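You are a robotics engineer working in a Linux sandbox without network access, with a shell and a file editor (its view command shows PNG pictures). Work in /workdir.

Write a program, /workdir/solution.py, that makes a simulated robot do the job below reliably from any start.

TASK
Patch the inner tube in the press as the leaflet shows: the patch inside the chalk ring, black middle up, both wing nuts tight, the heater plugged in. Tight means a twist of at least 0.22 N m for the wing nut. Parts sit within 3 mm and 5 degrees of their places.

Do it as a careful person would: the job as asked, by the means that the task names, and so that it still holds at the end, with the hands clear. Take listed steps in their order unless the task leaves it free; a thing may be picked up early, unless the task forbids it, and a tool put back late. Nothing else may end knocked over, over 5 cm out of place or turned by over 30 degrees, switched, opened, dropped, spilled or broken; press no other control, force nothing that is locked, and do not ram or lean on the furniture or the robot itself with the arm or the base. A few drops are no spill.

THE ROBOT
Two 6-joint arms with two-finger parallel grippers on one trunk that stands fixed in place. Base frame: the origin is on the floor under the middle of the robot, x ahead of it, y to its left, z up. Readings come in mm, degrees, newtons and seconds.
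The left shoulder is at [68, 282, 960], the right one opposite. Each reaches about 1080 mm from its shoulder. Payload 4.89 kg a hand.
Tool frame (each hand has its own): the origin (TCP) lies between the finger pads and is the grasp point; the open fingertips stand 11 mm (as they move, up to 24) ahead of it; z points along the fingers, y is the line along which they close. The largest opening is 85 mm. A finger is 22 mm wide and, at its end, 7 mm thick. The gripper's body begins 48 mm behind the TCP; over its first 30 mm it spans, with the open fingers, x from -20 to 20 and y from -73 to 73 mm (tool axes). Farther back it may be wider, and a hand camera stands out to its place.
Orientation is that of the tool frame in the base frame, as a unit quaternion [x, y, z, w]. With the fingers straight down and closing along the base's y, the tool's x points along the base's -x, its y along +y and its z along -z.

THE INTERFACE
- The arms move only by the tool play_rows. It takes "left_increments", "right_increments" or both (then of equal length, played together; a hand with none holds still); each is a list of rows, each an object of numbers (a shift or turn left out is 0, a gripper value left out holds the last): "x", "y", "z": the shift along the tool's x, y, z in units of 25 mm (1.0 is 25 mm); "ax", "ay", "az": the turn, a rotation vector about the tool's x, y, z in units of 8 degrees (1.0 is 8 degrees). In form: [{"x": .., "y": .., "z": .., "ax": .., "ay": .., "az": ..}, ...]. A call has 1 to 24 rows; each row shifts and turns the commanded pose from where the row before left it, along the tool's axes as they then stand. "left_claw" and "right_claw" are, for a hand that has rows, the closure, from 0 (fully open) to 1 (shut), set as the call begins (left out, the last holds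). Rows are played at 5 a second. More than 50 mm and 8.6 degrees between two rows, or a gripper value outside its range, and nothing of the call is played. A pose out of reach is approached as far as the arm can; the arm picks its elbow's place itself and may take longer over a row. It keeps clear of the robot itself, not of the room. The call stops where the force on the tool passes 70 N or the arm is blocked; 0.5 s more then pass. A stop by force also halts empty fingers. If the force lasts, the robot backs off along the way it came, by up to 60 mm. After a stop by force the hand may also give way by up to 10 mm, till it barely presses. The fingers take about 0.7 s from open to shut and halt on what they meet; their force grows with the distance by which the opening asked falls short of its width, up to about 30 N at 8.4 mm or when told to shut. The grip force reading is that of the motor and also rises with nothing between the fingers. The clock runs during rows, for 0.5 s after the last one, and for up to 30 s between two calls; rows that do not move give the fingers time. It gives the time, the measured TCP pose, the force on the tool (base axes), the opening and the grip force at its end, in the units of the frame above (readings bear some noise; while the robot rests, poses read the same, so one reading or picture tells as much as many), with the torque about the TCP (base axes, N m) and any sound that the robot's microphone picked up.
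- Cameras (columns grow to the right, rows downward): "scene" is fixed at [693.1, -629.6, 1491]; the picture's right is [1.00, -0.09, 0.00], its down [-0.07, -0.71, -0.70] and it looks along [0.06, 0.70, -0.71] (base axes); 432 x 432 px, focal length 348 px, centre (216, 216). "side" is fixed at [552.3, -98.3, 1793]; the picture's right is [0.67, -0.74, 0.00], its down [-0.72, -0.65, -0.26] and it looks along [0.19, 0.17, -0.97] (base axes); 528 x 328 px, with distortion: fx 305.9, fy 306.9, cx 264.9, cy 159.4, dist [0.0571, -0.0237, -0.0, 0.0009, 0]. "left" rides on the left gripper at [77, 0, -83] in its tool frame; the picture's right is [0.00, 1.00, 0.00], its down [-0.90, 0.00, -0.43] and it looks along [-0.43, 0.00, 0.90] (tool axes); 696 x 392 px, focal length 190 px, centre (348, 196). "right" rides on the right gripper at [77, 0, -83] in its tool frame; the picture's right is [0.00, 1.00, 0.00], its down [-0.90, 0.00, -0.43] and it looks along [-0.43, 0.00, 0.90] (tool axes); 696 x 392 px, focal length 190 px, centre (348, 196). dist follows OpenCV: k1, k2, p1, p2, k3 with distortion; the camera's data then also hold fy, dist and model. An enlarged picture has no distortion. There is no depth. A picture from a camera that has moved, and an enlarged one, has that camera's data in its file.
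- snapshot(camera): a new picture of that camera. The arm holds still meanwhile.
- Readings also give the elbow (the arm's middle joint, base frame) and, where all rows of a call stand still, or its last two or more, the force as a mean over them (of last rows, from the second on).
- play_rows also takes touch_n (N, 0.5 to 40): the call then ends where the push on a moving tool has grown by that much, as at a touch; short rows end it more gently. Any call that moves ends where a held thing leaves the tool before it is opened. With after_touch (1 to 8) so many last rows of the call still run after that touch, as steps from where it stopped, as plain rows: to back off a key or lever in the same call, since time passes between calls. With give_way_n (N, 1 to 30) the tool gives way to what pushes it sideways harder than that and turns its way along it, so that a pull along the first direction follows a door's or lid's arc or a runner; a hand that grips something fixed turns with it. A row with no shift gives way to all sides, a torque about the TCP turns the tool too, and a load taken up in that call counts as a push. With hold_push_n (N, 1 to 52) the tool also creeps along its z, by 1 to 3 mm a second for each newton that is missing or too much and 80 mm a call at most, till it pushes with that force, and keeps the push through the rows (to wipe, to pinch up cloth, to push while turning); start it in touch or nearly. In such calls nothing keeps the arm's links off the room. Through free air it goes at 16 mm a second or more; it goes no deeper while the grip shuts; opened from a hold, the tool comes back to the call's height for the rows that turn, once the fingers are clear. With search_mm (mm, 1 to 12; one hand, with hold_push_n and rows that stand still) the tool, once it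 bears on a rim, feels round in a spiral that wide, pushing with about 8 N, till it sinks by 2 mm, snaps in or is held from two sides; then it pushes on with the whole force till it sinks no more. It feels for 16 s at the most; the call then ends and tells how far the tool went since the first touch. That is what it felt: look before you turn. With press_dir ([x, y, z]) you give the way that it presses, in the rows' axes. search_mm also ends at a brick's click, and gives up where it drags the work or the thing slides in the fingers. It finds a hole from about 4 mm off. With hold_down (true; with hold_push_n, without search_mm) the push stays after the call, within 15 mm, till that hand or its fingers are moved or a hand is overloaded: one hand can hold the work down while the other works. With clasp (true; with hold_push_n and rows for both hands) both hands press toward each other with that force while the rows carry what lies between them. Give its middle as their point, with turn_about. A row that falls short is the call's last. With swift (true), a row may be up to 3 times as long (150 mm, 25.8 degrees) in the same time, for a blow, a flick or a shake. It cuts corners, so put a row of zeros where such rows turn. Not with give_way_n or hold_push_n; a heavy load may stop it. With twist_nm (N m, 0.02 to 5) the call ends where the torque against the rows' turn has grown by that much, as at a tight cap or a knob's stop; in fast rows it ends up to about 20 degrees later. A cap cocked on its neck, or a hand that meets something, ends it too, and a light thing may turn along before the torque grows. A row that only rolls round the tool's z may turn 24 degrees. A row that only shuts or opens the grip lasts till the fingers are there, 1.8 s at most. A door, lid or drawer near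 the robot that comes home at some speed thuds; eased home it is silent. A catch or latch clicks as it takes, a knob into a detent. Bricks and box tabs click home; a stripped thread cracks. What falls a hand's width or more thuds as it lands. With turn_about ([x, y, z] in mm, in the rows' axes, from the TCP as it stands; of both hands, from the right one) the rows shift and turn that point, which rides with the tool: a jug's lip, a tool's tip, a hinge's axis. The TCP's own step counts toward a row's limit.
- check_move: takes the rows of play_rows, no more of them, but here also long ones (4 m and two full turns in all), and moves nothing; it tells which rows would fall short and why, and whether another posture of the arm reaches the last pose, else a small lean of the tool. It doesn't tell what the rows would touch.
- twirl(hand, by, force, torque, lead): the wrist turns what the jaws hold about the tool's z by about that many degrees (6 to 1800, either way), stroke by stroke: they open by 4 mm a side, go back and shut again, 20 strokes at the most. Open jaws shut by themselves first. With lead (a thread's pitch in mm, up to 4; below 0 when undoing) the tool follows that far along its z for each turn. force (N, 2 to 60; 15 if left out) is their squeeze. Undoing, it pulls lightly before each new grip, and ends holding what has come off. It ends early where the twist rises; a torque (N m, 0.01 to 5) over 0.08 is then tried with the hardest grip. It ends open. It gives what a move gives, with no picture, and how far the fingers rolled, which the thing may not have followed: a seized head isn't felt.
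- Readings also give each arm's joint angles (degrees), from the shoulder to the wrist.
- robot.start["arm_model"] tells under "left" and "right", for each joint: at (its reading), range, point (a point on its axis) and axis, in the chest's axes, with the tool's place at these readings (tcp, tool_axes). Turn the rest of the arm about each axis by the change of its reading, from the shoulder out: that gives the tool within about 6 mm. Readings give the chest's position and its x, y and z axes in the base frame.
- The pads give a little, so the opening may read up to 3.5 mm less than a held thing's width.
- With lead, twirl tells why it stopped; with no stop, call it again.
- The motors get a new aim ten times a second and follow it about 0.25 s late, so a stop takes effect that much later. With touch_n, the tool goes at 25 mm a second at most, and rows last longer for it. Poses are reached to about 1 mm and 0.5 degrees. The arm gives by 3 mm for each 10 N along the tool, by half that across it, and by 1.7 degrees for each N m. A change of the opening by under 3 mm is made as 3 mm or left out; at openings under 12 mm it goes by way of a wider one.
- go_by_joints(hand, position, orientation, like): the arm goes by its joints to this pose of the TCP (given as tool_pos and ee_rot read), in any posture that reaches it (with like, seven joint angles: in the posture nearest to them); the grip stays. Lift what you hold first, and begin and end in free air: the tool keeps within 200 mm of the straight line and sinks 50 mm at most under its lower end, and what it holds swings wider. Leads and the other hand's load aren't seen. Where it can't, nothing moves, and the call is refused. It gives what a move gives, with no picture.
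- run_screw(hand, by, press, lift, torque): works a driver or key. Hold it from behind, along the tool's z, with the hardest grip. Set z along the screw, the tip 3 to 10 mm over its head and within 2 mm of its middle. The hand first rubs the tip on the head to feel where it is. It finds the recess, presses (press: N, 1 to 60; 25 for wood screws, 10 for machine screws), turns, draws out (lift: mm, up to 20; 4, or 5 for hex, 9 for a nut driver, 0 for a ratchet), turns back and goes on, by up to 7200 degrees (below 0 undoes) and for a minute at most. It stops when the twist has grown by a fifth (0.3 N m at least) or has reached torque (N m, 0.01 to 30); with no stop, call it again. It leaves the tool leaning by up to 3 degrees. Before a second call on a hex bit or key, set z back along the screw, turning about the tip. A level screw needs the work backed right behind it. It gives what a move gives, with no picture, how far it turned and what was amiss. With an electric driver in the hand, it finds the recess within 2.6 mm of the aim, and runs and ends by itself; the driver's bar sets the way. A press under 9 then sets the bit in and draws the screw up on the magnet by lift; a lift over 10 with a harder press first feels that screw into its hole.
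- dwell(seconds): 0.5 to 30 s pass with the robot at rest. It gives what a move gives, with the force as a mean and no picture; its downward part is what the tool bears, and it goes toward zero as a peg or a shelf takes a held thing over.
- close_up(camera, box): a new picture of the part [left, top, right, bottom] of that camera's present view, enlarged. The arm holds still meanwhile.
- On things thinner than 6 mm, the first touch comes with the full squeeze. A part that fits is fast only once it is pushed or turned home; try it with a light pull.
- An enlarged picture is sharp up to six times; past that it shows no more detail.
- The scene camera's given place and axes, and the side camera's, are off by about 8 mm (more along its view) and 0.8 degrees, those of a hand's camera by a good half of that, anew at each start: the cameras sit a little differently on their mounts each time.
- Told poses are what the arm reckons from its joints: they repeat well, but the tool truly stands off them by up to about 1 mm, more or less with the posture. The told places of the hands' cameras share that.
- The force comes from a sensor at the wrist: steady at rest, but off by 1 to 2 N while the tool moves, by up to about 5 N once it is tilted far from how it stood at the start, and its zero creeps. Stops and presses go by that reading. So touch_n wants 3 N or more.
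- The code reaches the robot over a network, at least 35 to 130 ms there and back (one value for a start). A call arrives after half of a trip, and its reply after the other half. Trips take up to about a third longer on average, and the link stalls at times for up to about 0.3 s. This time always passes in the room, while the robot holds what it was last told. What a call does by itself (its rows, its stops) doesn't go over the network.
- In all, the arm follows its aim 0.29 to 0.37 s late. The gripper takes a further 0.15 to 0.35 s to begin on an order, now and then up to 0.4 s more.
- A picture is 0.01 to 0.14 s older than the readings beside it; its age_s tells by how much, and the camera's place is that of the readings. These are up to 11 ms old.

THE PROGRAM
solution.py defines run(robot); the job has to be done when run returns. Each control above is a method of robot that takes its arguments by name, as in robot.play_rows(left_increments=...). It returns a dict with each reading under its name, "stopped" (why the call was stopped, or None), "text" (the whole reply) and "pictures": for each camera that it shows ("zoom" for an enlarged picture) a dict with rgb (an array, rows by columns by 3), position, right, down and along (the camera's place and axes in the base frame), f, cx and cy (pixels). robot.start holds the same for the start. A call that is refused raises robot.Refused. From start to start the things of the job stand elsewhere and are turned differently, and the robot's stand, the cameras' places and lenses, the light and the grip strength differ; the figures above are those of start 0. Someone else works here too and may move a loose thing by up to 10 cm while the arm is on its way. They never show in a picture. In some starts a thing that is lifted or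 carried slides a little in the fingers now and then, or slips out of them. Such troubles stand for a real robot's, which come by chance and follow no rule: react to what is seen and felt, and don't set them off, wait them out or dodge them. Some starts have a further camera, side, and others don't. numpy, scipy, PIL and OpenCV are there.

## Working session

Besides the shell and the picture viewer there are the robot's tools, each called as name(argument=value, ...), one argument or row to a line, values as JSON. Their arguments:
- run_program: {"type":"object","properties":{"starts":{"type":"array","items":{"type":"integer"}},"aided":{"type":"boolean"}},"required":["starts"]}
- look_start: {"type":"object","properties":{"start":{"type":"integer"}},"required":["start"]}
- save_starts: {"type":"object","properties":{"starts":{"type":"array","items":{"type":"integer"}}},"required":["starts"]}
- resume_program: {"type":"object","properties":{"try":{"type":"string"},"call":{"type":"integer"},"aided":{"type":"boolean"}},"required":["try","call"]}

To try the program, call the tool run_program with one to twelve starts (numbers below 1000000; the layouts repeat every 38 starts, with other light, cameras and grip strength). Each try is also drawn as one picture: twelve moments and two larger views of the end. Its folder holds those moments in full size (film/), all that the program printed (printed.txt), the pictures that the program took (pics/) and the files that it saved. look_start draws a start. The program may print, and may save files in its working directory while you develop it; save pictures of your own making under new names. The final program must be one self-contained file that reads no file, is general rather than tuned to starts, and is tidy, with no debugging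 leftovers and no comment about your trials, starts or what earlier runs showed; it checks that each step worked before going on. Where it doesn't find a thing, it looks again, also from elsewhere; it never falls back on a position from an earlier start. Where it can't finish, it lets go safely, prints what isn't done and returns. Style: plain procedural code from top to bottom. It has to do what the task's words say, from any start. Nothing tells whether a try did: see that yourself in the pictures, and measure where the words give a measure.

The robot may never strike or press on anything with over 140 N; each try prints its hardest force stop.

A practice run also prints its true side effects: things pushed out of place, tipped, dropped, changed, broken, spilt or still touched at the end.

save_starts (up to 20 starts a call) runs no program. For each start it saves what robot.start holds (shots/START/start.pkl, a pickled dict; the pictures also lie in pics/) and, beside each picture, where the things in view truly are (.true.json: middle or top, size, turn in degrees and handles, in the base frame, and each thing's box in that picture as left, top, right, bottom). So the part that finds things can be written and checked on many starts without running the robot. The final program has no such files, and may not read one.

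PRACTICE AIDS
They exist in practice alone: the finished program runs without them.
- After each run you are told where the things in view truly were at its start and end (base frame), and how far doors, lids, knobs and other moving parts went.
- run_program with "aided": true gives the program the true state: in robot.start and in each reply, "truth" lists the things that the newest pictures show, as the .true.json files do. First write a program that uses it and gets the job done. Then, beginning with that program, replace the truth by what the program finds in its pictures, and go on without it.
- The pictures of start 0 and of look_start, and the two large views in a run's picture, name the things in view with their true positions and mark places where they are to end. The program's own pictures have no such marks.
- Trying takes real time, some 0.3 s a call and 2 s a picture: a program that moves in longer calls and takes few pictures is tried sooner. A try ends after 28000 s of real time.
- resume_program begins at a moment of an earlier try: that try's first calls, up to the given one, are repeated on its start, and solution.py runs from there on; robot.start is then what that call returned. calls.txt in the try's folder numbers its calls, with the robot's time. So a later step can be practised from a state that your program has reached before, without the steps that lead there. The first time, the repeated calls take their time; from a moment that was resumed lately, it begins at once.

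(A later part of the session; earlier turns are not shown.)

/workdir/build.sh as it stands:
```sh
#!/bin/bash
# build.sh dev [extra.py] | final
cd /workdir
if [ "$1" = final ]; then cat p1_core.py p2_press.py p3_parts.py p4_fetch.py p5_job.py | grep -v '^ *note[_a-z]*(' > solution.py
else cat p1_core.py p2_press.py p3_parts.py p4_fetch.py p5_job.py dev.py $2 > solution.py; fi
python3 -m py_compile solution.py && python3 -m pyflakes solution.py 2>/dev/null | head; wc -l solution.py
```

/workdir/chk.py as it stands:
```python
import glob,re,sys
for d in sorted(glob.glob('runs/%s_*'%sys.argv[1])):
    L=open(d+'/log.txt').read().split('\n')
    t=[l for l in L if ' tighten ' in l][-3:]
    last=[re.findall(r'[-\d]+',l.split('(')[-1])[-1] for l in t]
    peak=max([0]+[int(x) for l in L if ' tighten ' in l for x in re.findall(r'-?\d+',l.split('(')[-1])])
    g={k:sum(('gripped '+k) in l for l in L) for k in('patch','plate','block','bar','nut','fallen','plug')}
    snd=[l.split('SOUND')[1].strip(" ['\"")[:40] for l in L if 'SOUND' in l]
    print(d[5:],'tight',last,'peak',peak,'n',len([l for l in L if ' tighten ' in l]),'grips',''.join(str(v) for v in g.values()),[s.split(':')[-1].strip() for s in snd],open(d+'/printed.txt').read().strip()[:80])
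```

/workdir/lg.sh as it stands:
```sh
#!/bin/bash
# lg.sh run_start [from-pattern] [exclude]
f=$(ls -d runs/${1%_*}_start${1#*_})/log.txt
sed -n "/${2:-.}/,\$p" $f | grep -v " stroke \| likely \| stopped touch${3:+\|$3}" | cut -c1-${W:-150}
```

```bash
cd /workdir && cat p5_job.py dev.py
```

```text
# ---------------------------------------------------------------- the stack

NUDGES = [np.zeros(3)] + list(ring_points(1.3, 4)) + list(ring_points(2.4, 6, 30, 390))
# height over its seat below which a part is on the studs, and below which it counts as seated
LOWERING = {"patch": (0.0, 2.5), "plate": (0.0, 10.0), "block": (38.0, 2.5), "bar": (20.5, 2.5), "nut": (2.8, 1.2)}


def sink(hand, place, axes, entry):
    """Lower the tool to place; below the height entry, yield sideways to what rubs. Returns the height left."""
    play(hand, [row()] * 2)
    free = reading(hand, "wrist_force")
    move(hand, place - UP * 4, axes, step=2.5, touch_n=4.0)
    for _ in range(8):
        gap = tool(hand)[0][2] - place[2]
        if not 1.0 < gap < entry:
            break
        shift(hand, vec(*np.clip((reading(hand, "wrist_force") - free)[:2] / 8, -0.7, 0.7), -1.2), rest=2)
        note("yield", gap, reading(hand, "wrist_force") - free)
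        if reading(hand, "wrist_force")[2] - free[2] > 7:
            break
        shift(hand, UP * -(gap + 1), step=2.0, touch_n=4.0)
    return tool(hand)[0][2] - place[2]


def lower(hand, kind, held, seat, clear):
    """Lower the held part from clear above its seat, feeling round if it catches; else put it back on the table."""
    entry, tolerance = LOWERING[kind]
    for nudge in NUDGES:
        if kind != "plate":
            held = held_pose(hand, kind, held)
        place, axes = tool_for(held, seat + nudge, press_frame(hand))
        level = axes
        if spare_reach(hand, place + UP * clear, axes) < 1:
            place, axes = tool_for(held, seat + nudge, leaning_out(hand, place + UP * clear, yaw_and_lean(axes)[0]) @ held[1])
        if not holds(hand, kind) or axes[:, 2] @ level[:, 2] < np.cos(np.radians(5)) or axes[2, 2] > -0.85:
            break
        settle(hand, place + UP * clear, axes)
        note_truth(kind, seat + nudge + UP * clear)
        gap = sink(hand, place, axes, entry)
        corner = place[2] + axes[2, 2] * finger_reach(width(hand)) - 11 * abs(axes[2, 0])
        note("lowered", kind, tool(hand)[0] - place, seat[2] - corner, reading(hand, "wrist_force"))
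        if holds(hand, kind) and gap < tolerance + max(seat[2] - corner, 0):
            return True
        shift(hand, UP * (clear - gap), rest=1)
    if not empty(hand, kind):
        put_back(hand, held)
    return False


def lying_on_press(hand, kind, seat):
    """Let go, and see where the part lies at its seat's level on the press: (place, yaw), or None."""
    size, straight = np.abs(OUTLINES[kind][:, :2]).max(), state["press"][hand][1]
    at, axes = grasp_pose(kind, seat, straight, pitch_needed(hand, kind))
    grip(hand, GRIPS[kind][0] + 14)
    shift(hand, UP * 35, rest=2)
    if np.linalg.norm((tool(hand)[0] - at)[:2]) > 20:
        travel(hand, *drawn_in(hand, at + UP * 60, axes), opening=85.0, rest=2)
    view = look(hand, seat + ring_points(size + 45, 8))
    starts = [(seat, straight)] + [found[1:] for found in candidates(kind, view, seat, size + 45, 1.0, 1)]
    fits = [fit(kind, view, place, turn(UP * yaw), ON_TABLE) for place, yaw in starts]
    quality, place, frame = fits[0] if fits[0][0] > fits[1][0] - 0.1 else fits[1]
    note("placed", kind, [f[0] for f in fits], place - seat)
    note_stack()
    return (place, wrap(bearing(frame[:, 0]), 180)) if quality > 0.45 else None


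def stack(kind):
    """Put the patch, the plate, the block or the bar on its seat in the press, and set it right if it lies off."""
    on_studs = kind in ("block", "bar")
    clear = LOWERING[kind][0] + 6.5 if on_studs else 16.0
    opening, near, lying = GRIPS[kind][0] + 14, [], None
    for attempt in range(10):
        if lying is None:
            hand, held = fetch(kind, "right", UP * (SEATS[kind] + clear), near)
        else:
            held = take(hand, kind, *lying, 0, pitch_needed(hand, kind), opening, on_table=False)
            shift(hand, UP * clear, rest=1)
        seat = on_press(hand, z=SEATS[kind])
        if held is not None:
            lower(hand, kind, held, seat, clear)
        near, lying = [below(hand)], lying_on_press(hand, kind, seat)
        if lying is not None and np.linalg.norm(lying[0] - seat) < (2.5 if on_studs else min(1.5 + 0.25 * attempt, 2.2)):
            return
    raise Trouble(f"the {kind} does not sit in its place")


# ---------------------------------------------------------------- the wing nuts

THREAD_PITCH = 1.25
NUT_START = STUD_TOP - 3.6
LOOSE_TURN = 2100.0  # degrees that bring a nut from the start of its thread to just above the bar
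BEARING = 0.09
TIGHT = 0.3
AROUND_WINGS = 50.0


def roll(hand, degrees, opening, sink=0.0, rest=0, **options):
    """Set the fingers, then roll the wrist clockwise as seen from above."""
    count = int(max(1, np.ceil(abs(degrees) / 23)))
    rows = [row()] + [row((0, 0, sink / count), (0, 0, degrees / count))] * count + [row()] * rest
    return play(hand, rows, opening, **options)["stopped"]


def nut_pose(nut, yaw):
    hand = nut["hand"]
    hub = on_press(hand, nut["end"] * STUD_SPAN, 0.0, nut["height"] + 6.5)
    ahead = finger_reach(GRIPS["nut"][0]) + GRIPS["nut"][2] - 6.5
    axes = leaning_out(hand, hub + UP * ahead, yaw)
    return hub - axes[:, 2] * ahead, axes


def stroke_start(nut):
    """The tool's pose with the pads beside the wings and half a turn of the wrist in hand."""
    plane = arm_plane(nut["hand"], *nut_pose(nut, 0.0))[0]
    return nut_pose(nut, plane + np.clip(90 + wrap(nut["wings"] - plane - 90, 180), 10, 170))


def wind_back(nut):
    hand = nut["hand"]
    place, axes = stroke_start(nut)
    if np.linalg.norm(tool(hand)[0] - place) > 10:
        park(other(hand))
        travel(hand, *drawn_in(hand, place + UP * 25, axes), opening=AROUND_WINGS)
        move(hand, place, axes, step=4.0, touch_n=5.0)
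    else:
        roll(hand, wrist_roll(hand, *tool(hand)) - wrist_roll(hand, place, axes), AROUND_WINGS)
    if np.linalg.norm(tool(hand)[0] - place) > 0.7:
        settle(hand, place, axes)


def count_turn(nut, degrees):
    nut["wings"] = yaw_and_lean(tool(nut["hand"])[1])[0]
    nut["turned"] += degrees
    nut["height"] = max(NUT_START - THREAD_PITCH * nut["turned"] / 360, BAR_TOP + 0.5)
    if not holds(nut["hand"], "nut"):
        raise Trouble("a wing nut came off its stud")


def stroke(nut, degrees=180.0):
    """Turn the nut by its hub, half a turn at the most; True if the twist rose on the way."""
    hand = nut["hand"]
    wind_back(nut)
    before = wrist_roll(hand, *tool(hand))
    stopped = roll(hand, degrees, 0.0, THREAD_PITCH * degrees / 360, twist_nm=0.15)
    note("stroke", nut["end"], nut["turned"], width(hand), reading(hand, "wrist_force"), reading(hand, "wrist_torque"), bool(stopped))
    count_turn(nut, before - wrist_roll(hand, *tool(hand)))
    return bool(stopped)


def leave(nut):
    hand = nut["hand"]
    grip(hand, AROUND_WINGS)
    move(hand, *drawn_in(hand, tool(hand)[0] + UP * 30, tool(hand)[1]))


def start_nut(end):
    """Put a wing nut on the near (-1) or far (1) stud and turn it till its thread holds against a light pull."""
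    stud, near = vec(end * STUD_SPAN, 0.0, NUT_START), []
    wanted = max(HANDS, key=lambda h: min(spare_reach(h, on_press(h, *stud) + UP * 27, FINGERS_DOWN), -3))
    for _ in range(5):
        hand, held = fetch("nut", wanted, stud + UP * 8, near)
        seat = on_press(hand, *stud)
        if held is not None and lower(hand, "nut", held, seat, 8.0):
            lying = seat, state["press"][hand][1]
            break
        near, lying = [below(hand)], lying_on_press(hand, "nut", seat)
        if lying is not None and np.linalg.norm(lying[0] - seat) < 3:
            break
    else:
        raise Trouble("a wing nut does not go onto its stud")
    nut = dict(hand=hand, end=end, height=NUT_START, wings=lying[1], turned=0.0)
    state["nuts"].append(nut)
    for _ in range(8):
        stroke(nut)
        before = tool(hand)[0][2]
        shift(hand, UP * 3, step=1.0, rest=2)
        rise = tool(hand)[0][2] - before
        note("pull", rise, reading(hand, "wrist_force"))
        shift(hand, UP * -3, step=1.0, rest=1)
        if rise < 1.7:
            return nut
        nut.update(height=NUT_START, turned=0.0)
    raise Trouble("a wing nut does not take its thread")


def run_down(nut):
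    """Turn the nut down till it is just above the bar, or bears on it."""
    stops = 0
    while nut["turned"] < LOOSE_TURN - 10 and stops < 3:
        stops = stops + 1 if stroke(nut, min(LOOSE_TURN - nut["turned"], 180.0)) else 0


def tighten(nut, degrees):
    """Turn the nut in small steps by so many degrees, and on while it bears; True if the wrist measures it tight."""
    hand = nut["hand"]
    wind_back(nut)
    play(hand, [row()] * 3)
    slack, twist, turned = reading(hand, "wrist_torque")[2], 0.0, 0.0
    grip(hand, 0.0)
    while twist < TIGHT and turned < 160 and (turned < degrees or twist > BEARING):
        step = 5.0 if twist < BEARING else 3.0 if twist < 0.2 else 1.5
        play(hand, [row(rotvec=(0, 0, step))] + [row()] * 2)
        if reading(hand, "wrist_torque")[2] - slack > TIGHT:
            note_trace("!%d" % round((reading(hand, "wrist_torque")[2] - slack) * 100))
            play(hand, [row()] * 4)
        twist, turned = reading(hand, "wrist_torque")[2] - slack, turned + step
        note_trace(round(twist * 100))
    note("tighten", nut["end"], nut["turned"], turned, slack, width(hand), reading(hand, "wrist_force"), state.pop("trace"))
    count_turn(nut, turned)
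    nut["wings"] += WING_PLAY / 2 * (twist > 0.2)
    return twist >= TIGHT


def fasten():
    """Bring both nuts down, then tighten them by turns, so that the stack stays level."""
    for end in (1, -1):
        nut = start_nut(end)
        run_down(nut)
        leave(nut)
        note_stack()
    mate, tight = state["nuts"][0], 0
    for _ in range(40):
        tight = tight + 1 if tighten(nut, max(mate["turned"] + 20 - nut["turned"], 15)) else 0
        leave(nut)
        if tight == 3:
            note_stack()
            return
        nut, mate = mate, nut
    raise Trouble("the wing nuts do not get tight")


# ---------------------------------------------------------------- the plug

PIN_TIP = vec(26.0, 0.0, 9.0)
PIN_DEPTH = 12.0
PIN_DOWN = np.array([[0.0, 0.0, -1.0], [0.0, -1.0, 0.0], [-1.0, 0.0, 0.0]]).T


def pin_tip(hand, held):
    place, axes = tool(hand)
    return place + axes @ (held[0] + held[1] @ PIN_TIP)


def watch_from_side(hand, point):
    """Put the hand's camera level with a point over the press, looking across the studs' line."""
    axes = attitude(0.0, (0.0, -35.0 * SIDE[hand]))
    eye = point + vec(-10.0, 190.0 * SIDE[hand], 20.0)
    travel(hand, *drawn_in(hand, eye - axes @ state["camera"][hand]["place"], axes), opening=0.0, rest=2)


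def plug_from_side(hand, place, frame):
    """The plug's pose as the other hand's camera shows it beside the finger; it may have tipped a long way."""
    (at, axes), offset = tool(hand), on_press(hand) - on_press(other(hand))
    middle = place + frame[:, 2] * 9 - offset
    view = look(other(hand), middle + box_corners((-25, 25), (0,), (-35, 25)))
    if holds(hand, "plug"):
        view = hiding(view, [at - offset + box_corners((-13, 13), (-9, 9), (-40, 26.5)) @ axes.T])
    quarter = turn((90.0 * SIDE[hand] * np.sign(frame[1, 1]), 0.0, 0.0))
    found = []
    for pitch in (0, -15, 15, -30, 30):
        side = frame @ turn((0, pitch, 0)) @ quarter
        found.append(fit("plug", view, middle - side[:, 2] * 9, side, vec(6, 6, 0.3, 0.3, 0.3, 12)))
    quality, origin, side = max(found, key=lambda f: f[0])
    fitted = side @ quarter.T
    note("side", [f[0] for f in found], origin + side[:, 2] * 9 - middle, Rot.from_matrix(frame.T @ fitted).as_rotvec(degrees=True))
    return quality, origin + side[:, 2] * 9 + offset - fitted[:, 2] * 9, fitted


def aim_pin(hand, held, point):
    """Hold the pin upright 4 mm over a point; returns the plug's pose in the tool frame."""
    for _ in range(3):
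        at, axes = tool(hand)
        quality, place, frame = plug_from_side(hand, at + axes @ held[0], axes @ held[1])
        if quality > 0.42:
            slid = axes.T @ (place - at) - held[0]
            held = held[0] + slid * [1, 0, 1], axes.T @ frame
        at, axes = tool_for(held, point + UP * 4 - PIN_DOWN @ PIN_TIP, PIN_DOWN)
        swing = Rot.from_matrix(axes.T @ tool(hand)[1]).magnitude()
        settle(hand, at + UP * 6 * (swing > 0.06), axes)
        if swing < 0.06:
            break
    note_truth("plug", point + UP * 4)
    return held


def push_home(hand, held, rim, free):
    """Push the pin down, yielding sideways, till it snaps home or goes no further; True if it is in the hole."""
    for _ in range(50):
        force, depth = reading(hand, "wrist_force") - free, rim - pin_tip(hand, held)[2]
        state["snapped"] = "snap" in state["readings"]["text"]
        note("push", depth, force)
        if state["snapped"] or force[2] > (9 if depth < 2.0 else 50) or depth > PIN_DEPTH + 4:
            break
        shift(hand, vec(*np.clip(force[:2] / 8, -0.7, 0.7), -1.2), rest=2)
    shift(hand, UP * max(force[2], 0.0) / 2.5, step=3.0, rest=2)
    note("relaxed", rim - pin_tip(hand, held)[2], reading(hand, "wrist_force") - free)
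    return depth > 2.0


def insert(hand, held):
    """Find the socket's top and then its hole by touch, and push the plug in; True if it went in."""
    socket, rim = on_press(hand, z=SOCKET_TOP), None
    for aside in [(0, 7.5), (0, 0), (-2.5, 0), (2.5, 0), (0, -2), (0, 2), (-5, 0), (5, 0)]:
        held = aim_pin(hand, held, socket + vec(*aside, 0))
        if not holds(hand, "plug"):
            return False
        play(hand, [row()] * 3)
        free = reading(hand, "wrist_force")
        shift(hand, UP * -9, step=1.0, rest=2, touch_n=3.0)
        note("touched", aside, pin_tip(hand, held) - socket)
        if rim is None:
            rim = float(np.clip(pin_tip(hand, held)[2], socket[2] - 2, socket[2] + 2))
        elif push_home(hand, held, rim, free):
            return True
        shift(hand, UP * 6, rest=1)
    return False


def seat_plug(hand, held):
    """Let go of the plug in its socket and see that it is home; if it stands proud, grip it anew and push again."""
    home = on_press(hand, z=SOCKET_TOP - PIN_DEPTH) - PIN_DOWN @ PIN_TIP
    for _ in range(4):
        grip(hand, 45.0)
        shift(hand, tool(hand)[1][:, 2] * -70, rest=2)
        quality, place, _ = plug_from_side(hand, home + UP * 3 * (not state["snapped"]), PIN_DOWN)
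        note_stack()
        if quality < 0.35:
            return state["snapped"]
        if place[2] < home[2] + (3.0 if state["snapped"] else 1.5):
            return True
        move(hand, *tool_for(held, vec(*home[:2], place[2]), PIN_DOWN), step=8.0, rest=3)
        free = reading(hand, "wrist_force")
        grip(hand, 0.0)
        push_home(hand, held, on_press(hand, z=SOCKET_TOP)[2], free)
    return False


def plug_in():
    for _ in range(5):
        hand, held = fetch("plug", "right", UP * (SOCKET_TOP + 12) - PIN_DOWN @ PIN_TIP, [], PIN_DOWN)
        if held is not None:
            watch_from_side(other(hand), on_press(hand, z=SOCKET_TOP + 25))
            if insert(hand, held) and seat_plug(hand, held):
                return
        if holds(hand, "plug"):
            put_back(hand, held)
        survey()
    raise Trouble("the plug does not go home")


# ---------------------------------------------------------------- the job

def let_go():
    """Set down whatever a hand still holds, and take both hands away."""
    for hand in HANDS:
        if reading(hand, "gripper_force") > 2 and width(hand) > 3:
            shift(hand, UP * (table_height(hand) - tool(hand)[0][2]), step=8.0, touch_n=4.0)
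            grip(hand, width(hand) + 16)
        park(hand)


def run(robot):
    begin(robot)
    steps = ("patch", "plate", "block", "bar", "wing nuts", "plug")
    try:
        find_press()
        for step in steps:
            note("STEP", step)
            if step in SEATS:
                stack(step)
            elif step == "plug":
                plug_in()
            else:
                fasten()
            state["done"].append(step)
    except Exception as trouble:
        note_crash()
        print(f"Stopped because {trouble}. Not done:", ", ".join(steps[len(state["done"]):]))
    let_go()

import pickle, traceback, os
np.set_printoptions(precision=2,suppress=True,linewidth=200)
NAMES={'patch':'rubber patch','plate':'mould plate','block':'heater block','bar':'clamp bar','nut':'wing nut','plug':'heater plug'}
HALF={'patch':1.5,'plate':4,'block':22,'bar':5,'nut':10,'plug':25}
def fmt(v):
    if isinstance(v,(float,np.floating)): return '%.2f'%v
    if isinstance(v,np.ndarray): return '['+' '.join(('%.2f' if abs(x)<3 else '%.1f')%x for x in v.ravel())+']'
    if isinstance(v,(list,tuple)): return '('+' '.join(fmt(x) for x in v)+')'
    return str(v)
def note(*a):
    with open('log.txt','a') as f: f.write('%.0f #%d '%(state['readings']['clock'],state.get('calls',0))+' '.join(fmt(x) for x in a)+'\n')
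def note_truth(kind,ref):
    if 'truth' not in state['readings']: return
    for cam in (state.get('last_hand','right'),'scene'):
        T=[t for t in call('snapshot',camera=cam)['truth'] if NAMES[kind] in t['name']]
        if T: break
    if not T: return note('  truth',kind,'unseen')
    t=min(T,key=lambda t:np.linalg.norm(np.array(t['centre'])-ref))
    note('  truth',kind,np.array(t['centre'])-UP*HALF[kind]-ref,'yaw',t.get('yaw'),'tilt',t.get('tilt'))
def note_trace(v): state.setdefault("trace",[]).append(v)
_call=call
def call(name,**k):
    state['calls']=state.get('calls',0)+1
    r=_call(name,**k)
    if name=='close_up': state['last_hand']=k['camera']
    if 'sound' in r['text'].lower() or 'heard' in r['text'].lower() or 'microphone' in r['text'].lower():
        note('  SOUND',[l for l in r['text'].split('\n') if any(w in l.lower() for w in('sound','heard','microphone'))][0][:150])
    return r
_look=look
def look(hand,points,most=6.0):
    v=_look(hand,points,most); v['n']=state['calls']
    with open('views.pkl','ab') as f: pickle.dump(dict({k:x for k,x in v.items() if k not in('rgb','hidden')},grey=state['grey'][hand],hand=hand,tool=tool(hand),truth=state['readings'].get('truth')),f)
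    return v
_fit=fit
def fit(kind,view,place,axes,freedom,*a,**k):
    r=_fit(kind,view,place,axes,freedom,*a,**k)
    with open('fits.pkl','ab') as f: pickle.dump(dict(kind=kind,n=view.get('n'),start=(place,axes),freedom=freedom,result=r),f)
    return r
def save_state(tag):
    with open('state_%s.pkl'%tag,'wb') as f: pickle.dump({k:v for k,v in state.items() if k not in('robot','readings','survey')},f)
_run=run
def run(robot):
    try: _run(robot)
    except Exception:
        note(traceback.format_exc()); print('CRASH',traceback.format_exc()[-300:])
    save_state('end')
def note_stack(tag=''):
    if 'truth' not in state['readings']: return
    T=call('snapshot',camera='scene')['truth']; r=np.round((state['ring']-(690,35,780))/50)*50+(690,35,780)
    note('  stack',tag,' '.join('%s%s t%s'%(k,tuple(int(c) for c in np.array(t['centre'])-r),t.get('tilt')) for k in ('patch','plate','block','bar','nut','plug') for t in T if NAMES[k] in t['name'] and np.linalg.norm((np.array(t['centre'])-r)[:2])<70).replace(', ',','))
def note_state():
    save_state(str(state['calls']))
def restore(robot,text):
    import base64
    state.update(pickle.loads(base64.b64decode(text))); state.update(robot=robot,readings=dict(robot.start),emptied={},survey=[]); state.setdefault('missed',[])

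def note_crash():
    note(traceback.format_exc()[-900:])
def note_where(kind):
    if 'truth' not in state['readings']: return
    r=np.round((state['ring']-(690,35,780))/50)*50+(690,35,780)
    T=call('snapshot',camera='scene')['truth']+call('snapshot',camera=state.get('last_hand','right'))['truth']
    note('  where',kind,sorted({(tuple(int(round(c)) for c in np.array(t['centre'])-r),t.get('tilt')) for t in T if NAMES[kind] in t['name']}))
```

```bash
cd /workdir && python3 chk.py 058
```

```text
058_start100 tight ['31', '31', '39'] peak 54 n 7 grips 1111201 ['snap'] 
058_start101 tight ['31', '30', '36'] peak 54 n 6 grips 1111301 ['thud', 'snap'] 
058_start102 tight ['33', '31', '32'] peak 45 n 7 grips 1119201 ['snap'] 
058_start103 tight ['31', '33', '39'] peak 49 n 6 grips 1112201 ['snap'] 
058_start104 tight ['31', '30', '30'] peak 42 n 6 grips 1111201 ['snap'] 
058_start105 tight ['32', '33', '34'] peak 47 n 7 grips 1112201 ['snap'] 
058_start106 tight ['33', '30', '30'] peak 45 n 7 grips 1111201 ['snap'] 
058_start107 tight ['30', '31', '30'] peak 41 n 7 grips 1111601 ['snap'] 
058_start108 tight ['34', '30', '33'] peak 47 n 6 grips 1212201 ['snap'] 
058_start109 tight ['30', '35', '31'] peak 48 n 8 grips 1111201 ['snap'] 
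058_start110 tight ['30', '31', '31'] peak 46 n 6 grips 1113301 ['snap'] 
058_start111 tight ['32', '32', '32'] peak 46 n 7 grips 1112201 ['snap'] 
```

View /workdir/runs/058_start102/film.png

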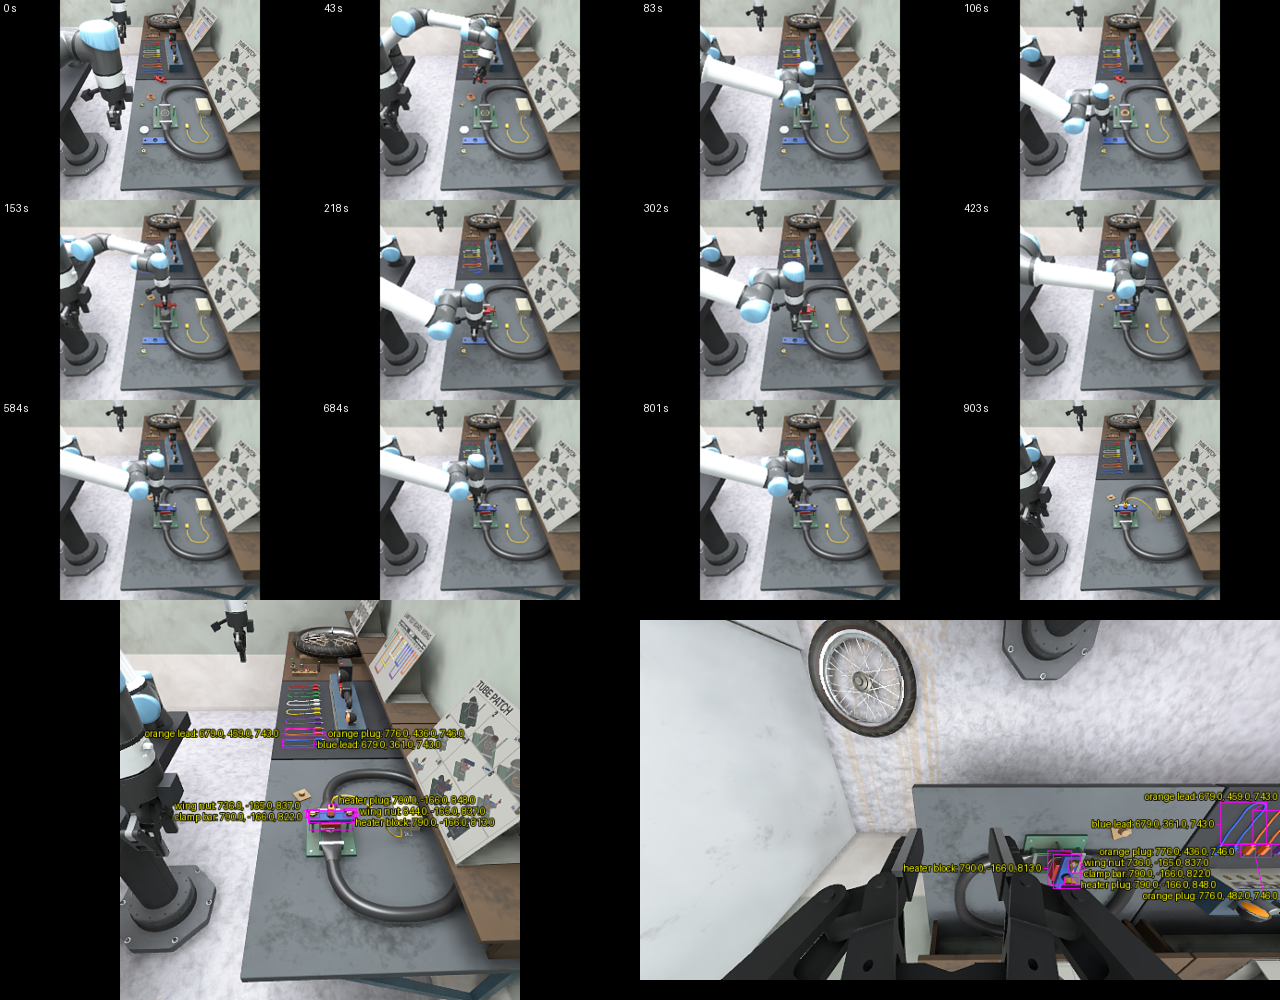

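```bash
cd /workdir && ./build.sh final && awk 'length>120 {print NR": "length": "$0}' solution.py; python3 - <<'E'
import ast,re
s=open('/workdir/solution.py').read()
t=ast.parse(s)
names=[n.name for n in t.body if isinstance(n,(ast.FunctionDef,ast.ClassDef))]+[n.targets[0].id for n in t.body if isinstance(n,ast.Assign)]
for n in names:
    if len(re.findall(r'\b'+n+r'\b',s))<2: print('unused',n)
for f in ast.walk(t):
    if isinstance(f,ast.FunctionDef):
        st={x.id for x in ast.walk(f) if isinstance(x,ast.Name) and isinstance(x.ctx,ast.Store)}|{a.arg for a in f.args.args}
        ld={x.id for x in ast.walk(f) if isinstance(x,ast.Name) and isinstance(x.ctx,ast.Load)}
        u=st-ld-{'_'}
        if u: print(f.name,u)
E
grep -n "note" solution.py
```

```text
1339 solution.py
411: 121:         travel(hand, *drawn_in(hand, middle + vec(-110.0, 0.0, 420.0), attitude(0.0, (13.0, 0.0))), opening=85.0, rest=2)
628: 125:              + spoke * (TUBE_BEND + wall_points[:, :1]) + UP * wall_points[:, 1:2] for spoke in ring_points(1.0, 60, 3, 363)]
640: 124:             shape, view, vec(*(low + high) / 2, table_height(hand) + level), np.maximum((high - low) / 2, 20), grain, most)]
651: 125:         found += sightings(kind, hand, table_in(hand, view), state["ring"], 500, 2.5 if kind in ("block", "bar") else 1.5, 4)
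737: 139:                ((opening / 2, 22), (opening / 2 + 8, 22), (opening / 2 + 12, 0), (opening / 2 + 20, -12), (45, -20), (55, -25), (62, -35))]
741: 128:     to_press = min(np.linalg.norm(np.maximum(np.abs(points - (middle, 0, -100)) - (half_x, half_y, top + 100), 0), axis=1).min()
765: 121:     """The grasp that leaves the hand the most room: (turn from the part's yaw, pitch, opening, shift along the part)."""
777: 135:         missed = sum(np.linalg.norm(old - point) < 8 and abs(wrap(old_yaw - yaw - extra, 180)) < 7 for old, old_yaw in state["missed"])
782: 124:             cost = (30 * blocked + 5 / room + 4 * missed + (askew / 30) ** 2 + abs(pitch - pitches[0]) / 7 + abs(along) / 20
814: 122:     """Look once more from close by, grip the part and slide it clear of the tube; its pose in the tool frame, or None."""
945: 125:     """Find the part, take it and bring it to a goal given from the ring's middle: (hand, the part's pose in the tool frame).
1013: 126:             place, axes = tool_for(held, seat + nudge, leaning_out(hand, place + UP * clear, yaw_and_lean(axes)[0]) @ held[1])
1057: 121:         if lying is not None and np.linalg.norm(lying[0] - seat) < (2.5 if on_studs else min(1.5 + 0.25 * attempt, 2.2)):
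find_bolt {'middles'}
likely_places {'score', 'shape'}
```

```bash
cd /workdir && for r in runs/050_* runs/051_* runs/058_*; do awk -v r=$(basename $r) '/STEP/{s=$4} /gripped/{n[s]++} /SOUND/{if($0!~/snap/) print r, s, $0}' $r/log.txt; done; ls start0/pics; cat chk.py
```

```text
050_start80 bar 189 #109   SOUND heard: thud
051_start91 wing 272 #159   SOUND heard: thud
051_start92 patch 74 #43   SOUND heard: thud
058_start101 wing 220 #128   SOUND heard: thud
000_left.json
000_left.png
000_right.json
000_right.png
000_scene.json
000_scene.png
000_side.json
000_side.png
import glob,re,sys
for d in sorted(glob.glob('runs/%s_*'%sys.argv[1])):
    L=open(d+'/log.txt').read().split('\n')
    t=[l for l in L if ' tighten ' in l][-3:]
    last=[re.findall(r'[-\d]+',l.split('(')[-1])[-1] for l in t]
    peak=max([0]+[int(x) for l in L if ' tighten ' in l for x in re.findall(r'-?\d+',l.split('(')[-1])])
    g={k:sum(('gripped '+k) in l for l in L) for k in('patch','plate','block','bar','nut','fallen','plug')}
    snd=[l.split('SOUND')[1].strip(" ['\"")[:40] for l in L if 'SOUND' in l]
    print(d[5:],'tight',last,'peak',peak,'n',len([l for l in L if ' tighten ' in l]),'grips',''.join(str(v) for v in g.values()),[s.split(':')[-1].strip() for s in snd],open(d+'/printed.txt').read().strip()[:80])
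```

```bash
cd /workdir && ls | head -100 | tr '\n' ' '; ls runs | head -20 | tr '\n' ' '; cat x_drop.py x_drop2.py
```

```text
NOTES.md __pycache__ _e.py _exp.py ba0.py base.py build.sh chk.py dev.py e1.py e2.py e3.py e4.py e5.py e6.py e7.py ed.py exp.py lg.sh m1.png m2.png m3.png mkexp.sh montage.py old p1_core.py p2_press.py p3_parts.py p4_fetch.py p5_job.py pics runs rv.py shots solution.py start0 t_all.py t_cal.py t_cal2.py t_cal3.py t_dim.py t_fb.py t_fit.py t_fit2.py t_grasp.py t_held.py t_hid.py t_hid2.py t_hid3.py t_lay.py t_patch.py t_plate.py t_plate2.py t_sv.py t_sv2.py t_tube.py tools.py x_drop.py x_drop2.py 003_start0 004_start0 005_start0 006_start28 006_start4 007_start4 008_start28 009_start28 010_start28 011_start28 012_start28 013_start28 014_start28 015_start28 016_start28 017_start28 018_start28 019_start28 020_start28 021_start28 # Notes

import random
random.seed(os.urandom(8))
DROP=dict(patch=0.8,plate=0.7,block=0.5,bar=0.5,nut=0.6,plug=0.8)
dropped=set()
_fetch=fetch
def fetch(kind,*a,**k):
    state['kind']=kind
    return _fetch(kind,*a,**k)
_carry=carry
def carry(hand,place,axes):
    kind=state['kind']; key=(kind,len(state['nuts']))
    if key in dropped: return _carry(hand,place,axes)
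    dropped.add(key)
    if random.random()>DROP[kind]: return _carry(hand,place,axes)
    global travel
    _travel=travel
    def fake(hand,place,axes,**o):
        here,now=tool(hand); height=state["ring"][2]+125.0
        stops=[drawn_in(hand,vec(p[0],p[1],height),a) for p,a in ((here,now),(place,axes)) if p[2]<height-1]
        rows=rows_through(hand,stops+[(place,axes)],25.0)
        k=random.randint(3,len(rows))
        for f in range(0,k,24): play(hand,rows[f:min(f+24,k)])
        w=width(hand); play(hand,[row()]*5,w+14)
        note('DROP',kind,tool(hand)[0]-state['ring']); grip(hand,GRIPS[kind][1]); note_where(kind)
        return 'left the tool'
    travel=fake
    try: return _carry(hand,place,axes)
    finally: travel=_travel

_find=find
def find(kind,wanted,near):
    state['finds']=state.get('finds',0)
    r=_find(kind,wanted,near); note('FOUND',kind,r[1],r[2]-state['ring']); return r

import random
random.seed(os.urandom(8))
DROP=dict(block=1.0)
dropped=set()
_fetch=fetch
def fetch(kind,*a,**k):
    state['kind']=kind
    return _fetch(kind,*a,**k)
_carry=carry
def carry(hand,place,axes):
    kind=state['kind']; key=(kind,len(state['nuts']))
    if key in dropped: return _carry(hand,place,axes)
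    dropped.add(key)
    if random.random()>DROP[kind]: return _carry(hand,place,axes)
    global travel
    _travel=travel
    def fake(hand,place,axes,**o):
        here,now=tool(hand); height=state["ring"][2]+125.0
        stops=[drawn_in(hand,vec(p[0],p[1],height),a) for p,a in ((here,now),(place,axes)) if p[2]<height-1]
        rows=rows_through(hand,stops+[(place,axes)],25.0)
        k=random.randint(3,min(9,len(rows)))
        for f in range(0,k,24): play(hand,rows[f:min(f+24,k)])
        w=width(hand); play(hand,[row()]*5,w+14)
        note('DROP',kind,tool(hand)[0]-state['ring']); grip(hand,GRIPS[kind][1]); note_where(kind)
        return 'left the tool'
    travel=fake
    try: return _carry(hand,place,axes)
    finally: travel=_travel

_find=find
def find(kind,wanted,near):
    state['finds']=state.get('finds',0)
    r=_find(kind,wanted,near); note('FOUND',kind,r[1],r[2]-state['ring']); return r

def run(robot):
    begin(robot)
    try:
        find_press()
        hand,held=fetch('block','right',UP*55.5,[])
        travel(hand,*drawn_in(hand,on_press(hand,-90,80,150),attitude(0)),opening=85.0,rest=2); look(hand,on_press(hand,-60,60,-40)+ring_points(200.0,8)); note_where('block')
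    except Exception: note_crash()
    save_state('end')
```

```bash
cd /workdir && W=170 ./lg.sh 051_92 "STEP patch" | head -30; echo; W=170 ./lg.sh 058_107 "STEP wing" | grep -v "stroke\|tighten" | head -70
```

```text
55 #32 STEP patch
62 #35 inspect right ((0.90 patch [583.6 5.3 760.5] -0.18) (0.50 patch [589.5 6.0 740.5] 7.19))
62 #35 grasp patch ((0.36 30 0 54.00 0) (0.40 15 0 54.00 0) (0.41 45 0 54.00 0))
64 #37 hover patch 1.00 [583.5 5.1 760.5] [-0.17 -0.22 -0.00] 1.48
68 #40 reached [-0.56 0.18 -0.96] [-0.00 0.00 0.00] [0.20 0.30 0.20]
70 #41 gripped patch 39.90 [12.4] [-0.56 0.18 -0.86] [0.10 0.20 0.30]
74 #43   SOUND heard: thud
74 #43 stopped stopped in row 8 (right hand): the held thing left the tool; the commanded pose is now the [680.9 -69.6 906.6] [-0.20 0.30 0.00]
78 #47 placed patch (0.00 0.00) [0.00 0.00 0.00]
80 #49 inspect right ((0.60 patch [613.8 -36.9 760.5] -10.99) (0.56 patch [614.3 -34.2 740.5] 13.44))
80 #49 grasp patch ((0.37 30 0 54.00 0) (0.39 45 0 54.00 0) (0.42 15 0 54.00 0))
83 #51 hover patch 0.71 [606.9 -37.3 760.5] [-6.9 -0.38 -0.00] 1.52
85 #53 inspect right ((0.86 patch [615.6 -34.2 740.5] 0.61) (0.86 patch [609.7 -34.5 760.5] 18.38))
85 #53 grasp patch ((0.38 30 0 54.00 0) (0.38 15 0 54.00 0) (0.43 45 0 54.00 0))
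88 #55 hover patch 0.65 [615.0 -34.2 740.5] [-0.60 0.06 0.00] 11.10
98 #62 reached [1.25 0.57 4.3] [-0.00 0.00 0.00] [0.00 -0.10 0.90]
98 #62 gripped patch 53.90 [0.20] [1.25 0.57 4.3] [0.00 -0.10 0.90]
103 #66 inspect right ((0.87 patch [615.1 -33.9 740.5] -5.01) (0.86 patch [609.4 -34.0 760.5] 18.58))
103 #66 grasp patch ((0.40 15 0 54.00 0) (0.41 45 0 54.00 0) (0.45 0 0 54.00 0))
105 #68 hover patch 0.67 [615.0 -34.0 740.5] [-0.14 -0.10 0.00] 1.16
115 #75 reached [-0.09 0.11 4.2] [-0.00 0.00 0.00] [0.10 -0.10 1.10]
115 #75 gripped patch 53.90 [0.00] [-0.09 0.11 4.2] [0.10 -0.10 1.10]
119 #79 inspect right ((0.88 patch [615.0 -33.6 740.5] -5.48) (0.86 patch [609.2 -33.7 760.5] 18.48))
119 #79 grasp patch ((0.41 45 0 54.00 0) (0.45 0 0 54.00 0) (0.46 60 0 54.00 0))
122 #81 hover patch 0.64 [614.8 -33.7 740.5] [-0.19 -0.11 0.00] 4.48
132 #88 reached [0.50 0.07 4.4] [-0.00 0.00 0.00] [-0.10 -0.20 0.90]
132 #88 gripped patch 53.90 [0.00] [0.50 0.07 4.4] [-0.10 -0.20 0.90]
137 #92 inspect right ((0.89 patch [615.7 -33.6 740.5] -4.34) (0.86 patch [609.9 -33.6 760.5] 18.58))
137 #92 grasp patch ((0.45 0 0 54.00 0) (0.46 60 0 54.00 0) (0.50 345 0 54.00 0))
139 #94 hover patch 0.69 [615.5 -33.6 740.5] [-0.18 0.02 0.00] -3.36

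198 #122 STEP wing nuts
203 #124 inspect right ((0.48 nut [646.9 -308.5 740.1] 80.99) (0.25 nut [652.8 -320.8 740.1] 100.03))
203 #124 grasp nut ((1.15 0 0 31.00 0) (1.20 180 0 31.00 0) (1.20 -15 0 31.00 0))
208 #126 hover nut 0.90 [646.6 -308.6 740.1] [-0.33 -0.07 0.00] 0.16
215 #131 reached [-0.17 -0.49 0.04] [-0.00 -0.00 0.00] [0.70 0.10 0.70]
216 #132 gripped nut 16.80 [37.7] [-0.27 -0.49 0.14] [0.50 0.20 0.70]
223 #135 held nut 0.87 16.80 [0.26 -0.13 -0.26] [-0.11 -1.48 -0.12]
229 #141 lowered nut [-0.29 0.05 -0.88] -3.04 [-0.10 -0.40 0.80]
238 #144 pull 0.00 [4.6 0.70 -4.2]
337 #195 inspect right ((0.60 nut [651.3 -106.8 740.1] 111.48) (0.25 nut [662.0 -114.5 740.1] 124.85))
337 #195 grasp nut ((3.79 -45 0 42.43 0) (4.31 -45 0 35.43 0) (5.92 -15 0 31.00 0))
341 #197 hover nut 0.85 [650.8 -106.9 740.1] [-0.47 -0.14 0.00] 0.47
348 #201 reached [-0.04 0.92 6.8] [-0.00 0.00 0.00] [-0.60 0.50 1.70]
348 #201 gripped nut 42.40 [0.10] [-0.04 0.92 6.8] [-0.60 0.50 1.70]
356 #205 inspect right ((0.54 nut [651.2 -106.8 740.1] 111.77) (0.25 nut [662.1 -114.0 740.1] 126.59))
356 #205 grasp nut ((5.49 -15 0 31.00 0) (5.55 165 0 31.00 0) (5.85 -30 15 32.35 0))
361 #207 hover nut 0.84 [650.7 -107.3 740.1] [-0.52 -0.50 0.00] -0.16
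370 #214 reached [0.08 0.07 8.0] [-0.00 0.00 0.00] [0.20 0.30 -0.10]
370 #214 gripped nut 31.70 [0.10] [0.08 0.07 8.0] [0.20 0.30 -0.10]
379 #218 inspect right ((0.56 nut [651.4 -106.7 740.1] 111.74) (0.26 nut [662.1 -114.2 740.1] 125.21))
379 #218 grasp nut ((6.10 -30 15 32.35 0) (6.23 150 -15 32.35 0) (6.54 195 0 31.00 0))
384 #220 hover nut 0.73 [651.0 -106.8 740.1] [-0.36 -0.06 0.00] 0.50
394 #227 reached [0.18 -0.48 4.2] [-0.00 0.00 0.00] [0.10 0.40 -0.20]
394 #227 gripped nut 32.80 [0.20] [0.18 -0.48 4.2] [0.10 0.40 -0.20]
402 #231 inspect right ((0.61 nut [651.2 -106.6 740.1] 111.76) (0.24 nut [642.5 -96.1 740.1] 98.29))
402 #231 grasp nut ((6.66 195 0 24.00 0) (6.69 195 0 31.00 0) (6.80 15 0 24.00 0))
406 #233 hover nut 0.89 [651.2 -107.2 740.1] [0.07 -0.54 0.00] 0.05
415 #240 reached [-0.04 0.39 8.5] [-0.00 0.00 0.00] [-0.30 0.70 -0.10]
415 #240 gripped nut 24.30 [0.00] [-0.04 0.39 8.5] [-0.30 0.70 -0.10]
422 #244 inspect right ((0.64 nut [651.4 -106.8 740.1] 111.73) (0.25 nut [662.2 -114.2 740.1] 126.09))
422 #244 grasp nut ((7.83 -45 0 42.43 0) (8.00 180 0 31.00 0) (8.04 0 0 31.00 0))
427 #246 hover nut 0.87 [651.2 -106.8 740.1] [-0.21 0.03 0.00] 0.19
434 #251 reached [-0.09 -0.23 0.34] [-0.00 0.00 0.00] [0.10 0.60 0.30]
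435 #252 gripped nut 16.80 [37.7] [2.61 -5.0 1.44] [5.9 -12.9 2.10]
441 #255 held nut 0.71 16.80 [-0.98 0.84 -0.56] [0.15 -2.68 -6.3]
448 #261 lowered nut [0.12 -0.57 -1.16] -4.56 [-0.40 -0.30 1.00]
459 #268 pull 0.10 [0.00 0.30 -8.0]
693 #413 STEP plug
699 #415 inspect right ((0.80 plug [903.3 -145.4 740.1] 90.71) (0.55 plug [898.3 -140.1 740.1] -177.92))
699 #415 grasp plug ((1.13 180 -55 32.00 0) (1.30 164 -55 37.22 0) (1.36 196 -55 37.22 0))
705 #417 hover plug 0.87 [903.5 -145.2 740.1] [0.10 0.26 0.00] -0.01
712 #422 reached [0.68 0.30 0.49] [-0.00 0.00 -0.00] [-0.30 0.30 -0.20]
713 #423 gripped plug 17.90 [37.9] [0.78 0.30 0.59] [0.20 0.50 0.20]
725 #428 side (0.80 0.81 0.77 0.15 0.28) [0.57 0.01 0.31] [0.00 -0.79 -0.00]
732 #434 touched (0 7.50) [0.19 7.4 0.09]
733 #436 side (0.81 0.81 0.80 0.19 0.25) [-0.43 0.01 -0.19] [0.01 0.68 0.02]
741 #442 touched (0 0) [0.88 0.35 -1.90]
741 #442 push 1.99 [0.60 0.80 0.60]
742 #443 push 2.36 [0.10 0.50 2.00]
743 #444 push 3.13 [0.10 0.10 3.9]
745 #445 push 3.33 [0.10 0.60 4.5]
746 #446 push 3.99 [-0.30 0.30 5.7]
747 #447 push 6.53 [0.10 0.70 5.2]
748 #448 push 6.59 [-0.30 0.30 7.0]
750 #449 push 6.89 [0.00 0.50 8.7]
751 #450 push 7.26 [-0.70 -0.20 10.2]
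752 #451 push 7.26 [-0.90 0.20 10.7]
754 #452 push 7.73 [-0.90 -0.20 12.5]
755 #453 push 7.89 [-1.30 -0.50 13.5]
756 #454 push 8.25 [-1.60 -0.80 15.0]
757 #455 push 8.65 [-1.70 -1.20 16.8]
759 #456   SOUND heard: snap
759 #456 push 12.23 [-0.70 -0.50 12.3]
760 #457 relaxed 12.26 [3.6 0.30 4.6]
764 #460 side (0.96 0.87 0.96 0.26 0.33) [0.81 0.01 -0.85] [-0.02 -0.40 -0.03]
```

```bash
cd /workdir && python3 rv.py 058_107 195 197 207 246 && ls runs | grep -E "_start(31|69|107)$"; for r in $(ls runs | grep -E "_start(31|69)$"); do echo $r; grep -c "gripped nut" runs/$r/log.txt; done
```

```text
037_start31
049_start31
058_start107
037_start31
2
049_start31
0
```

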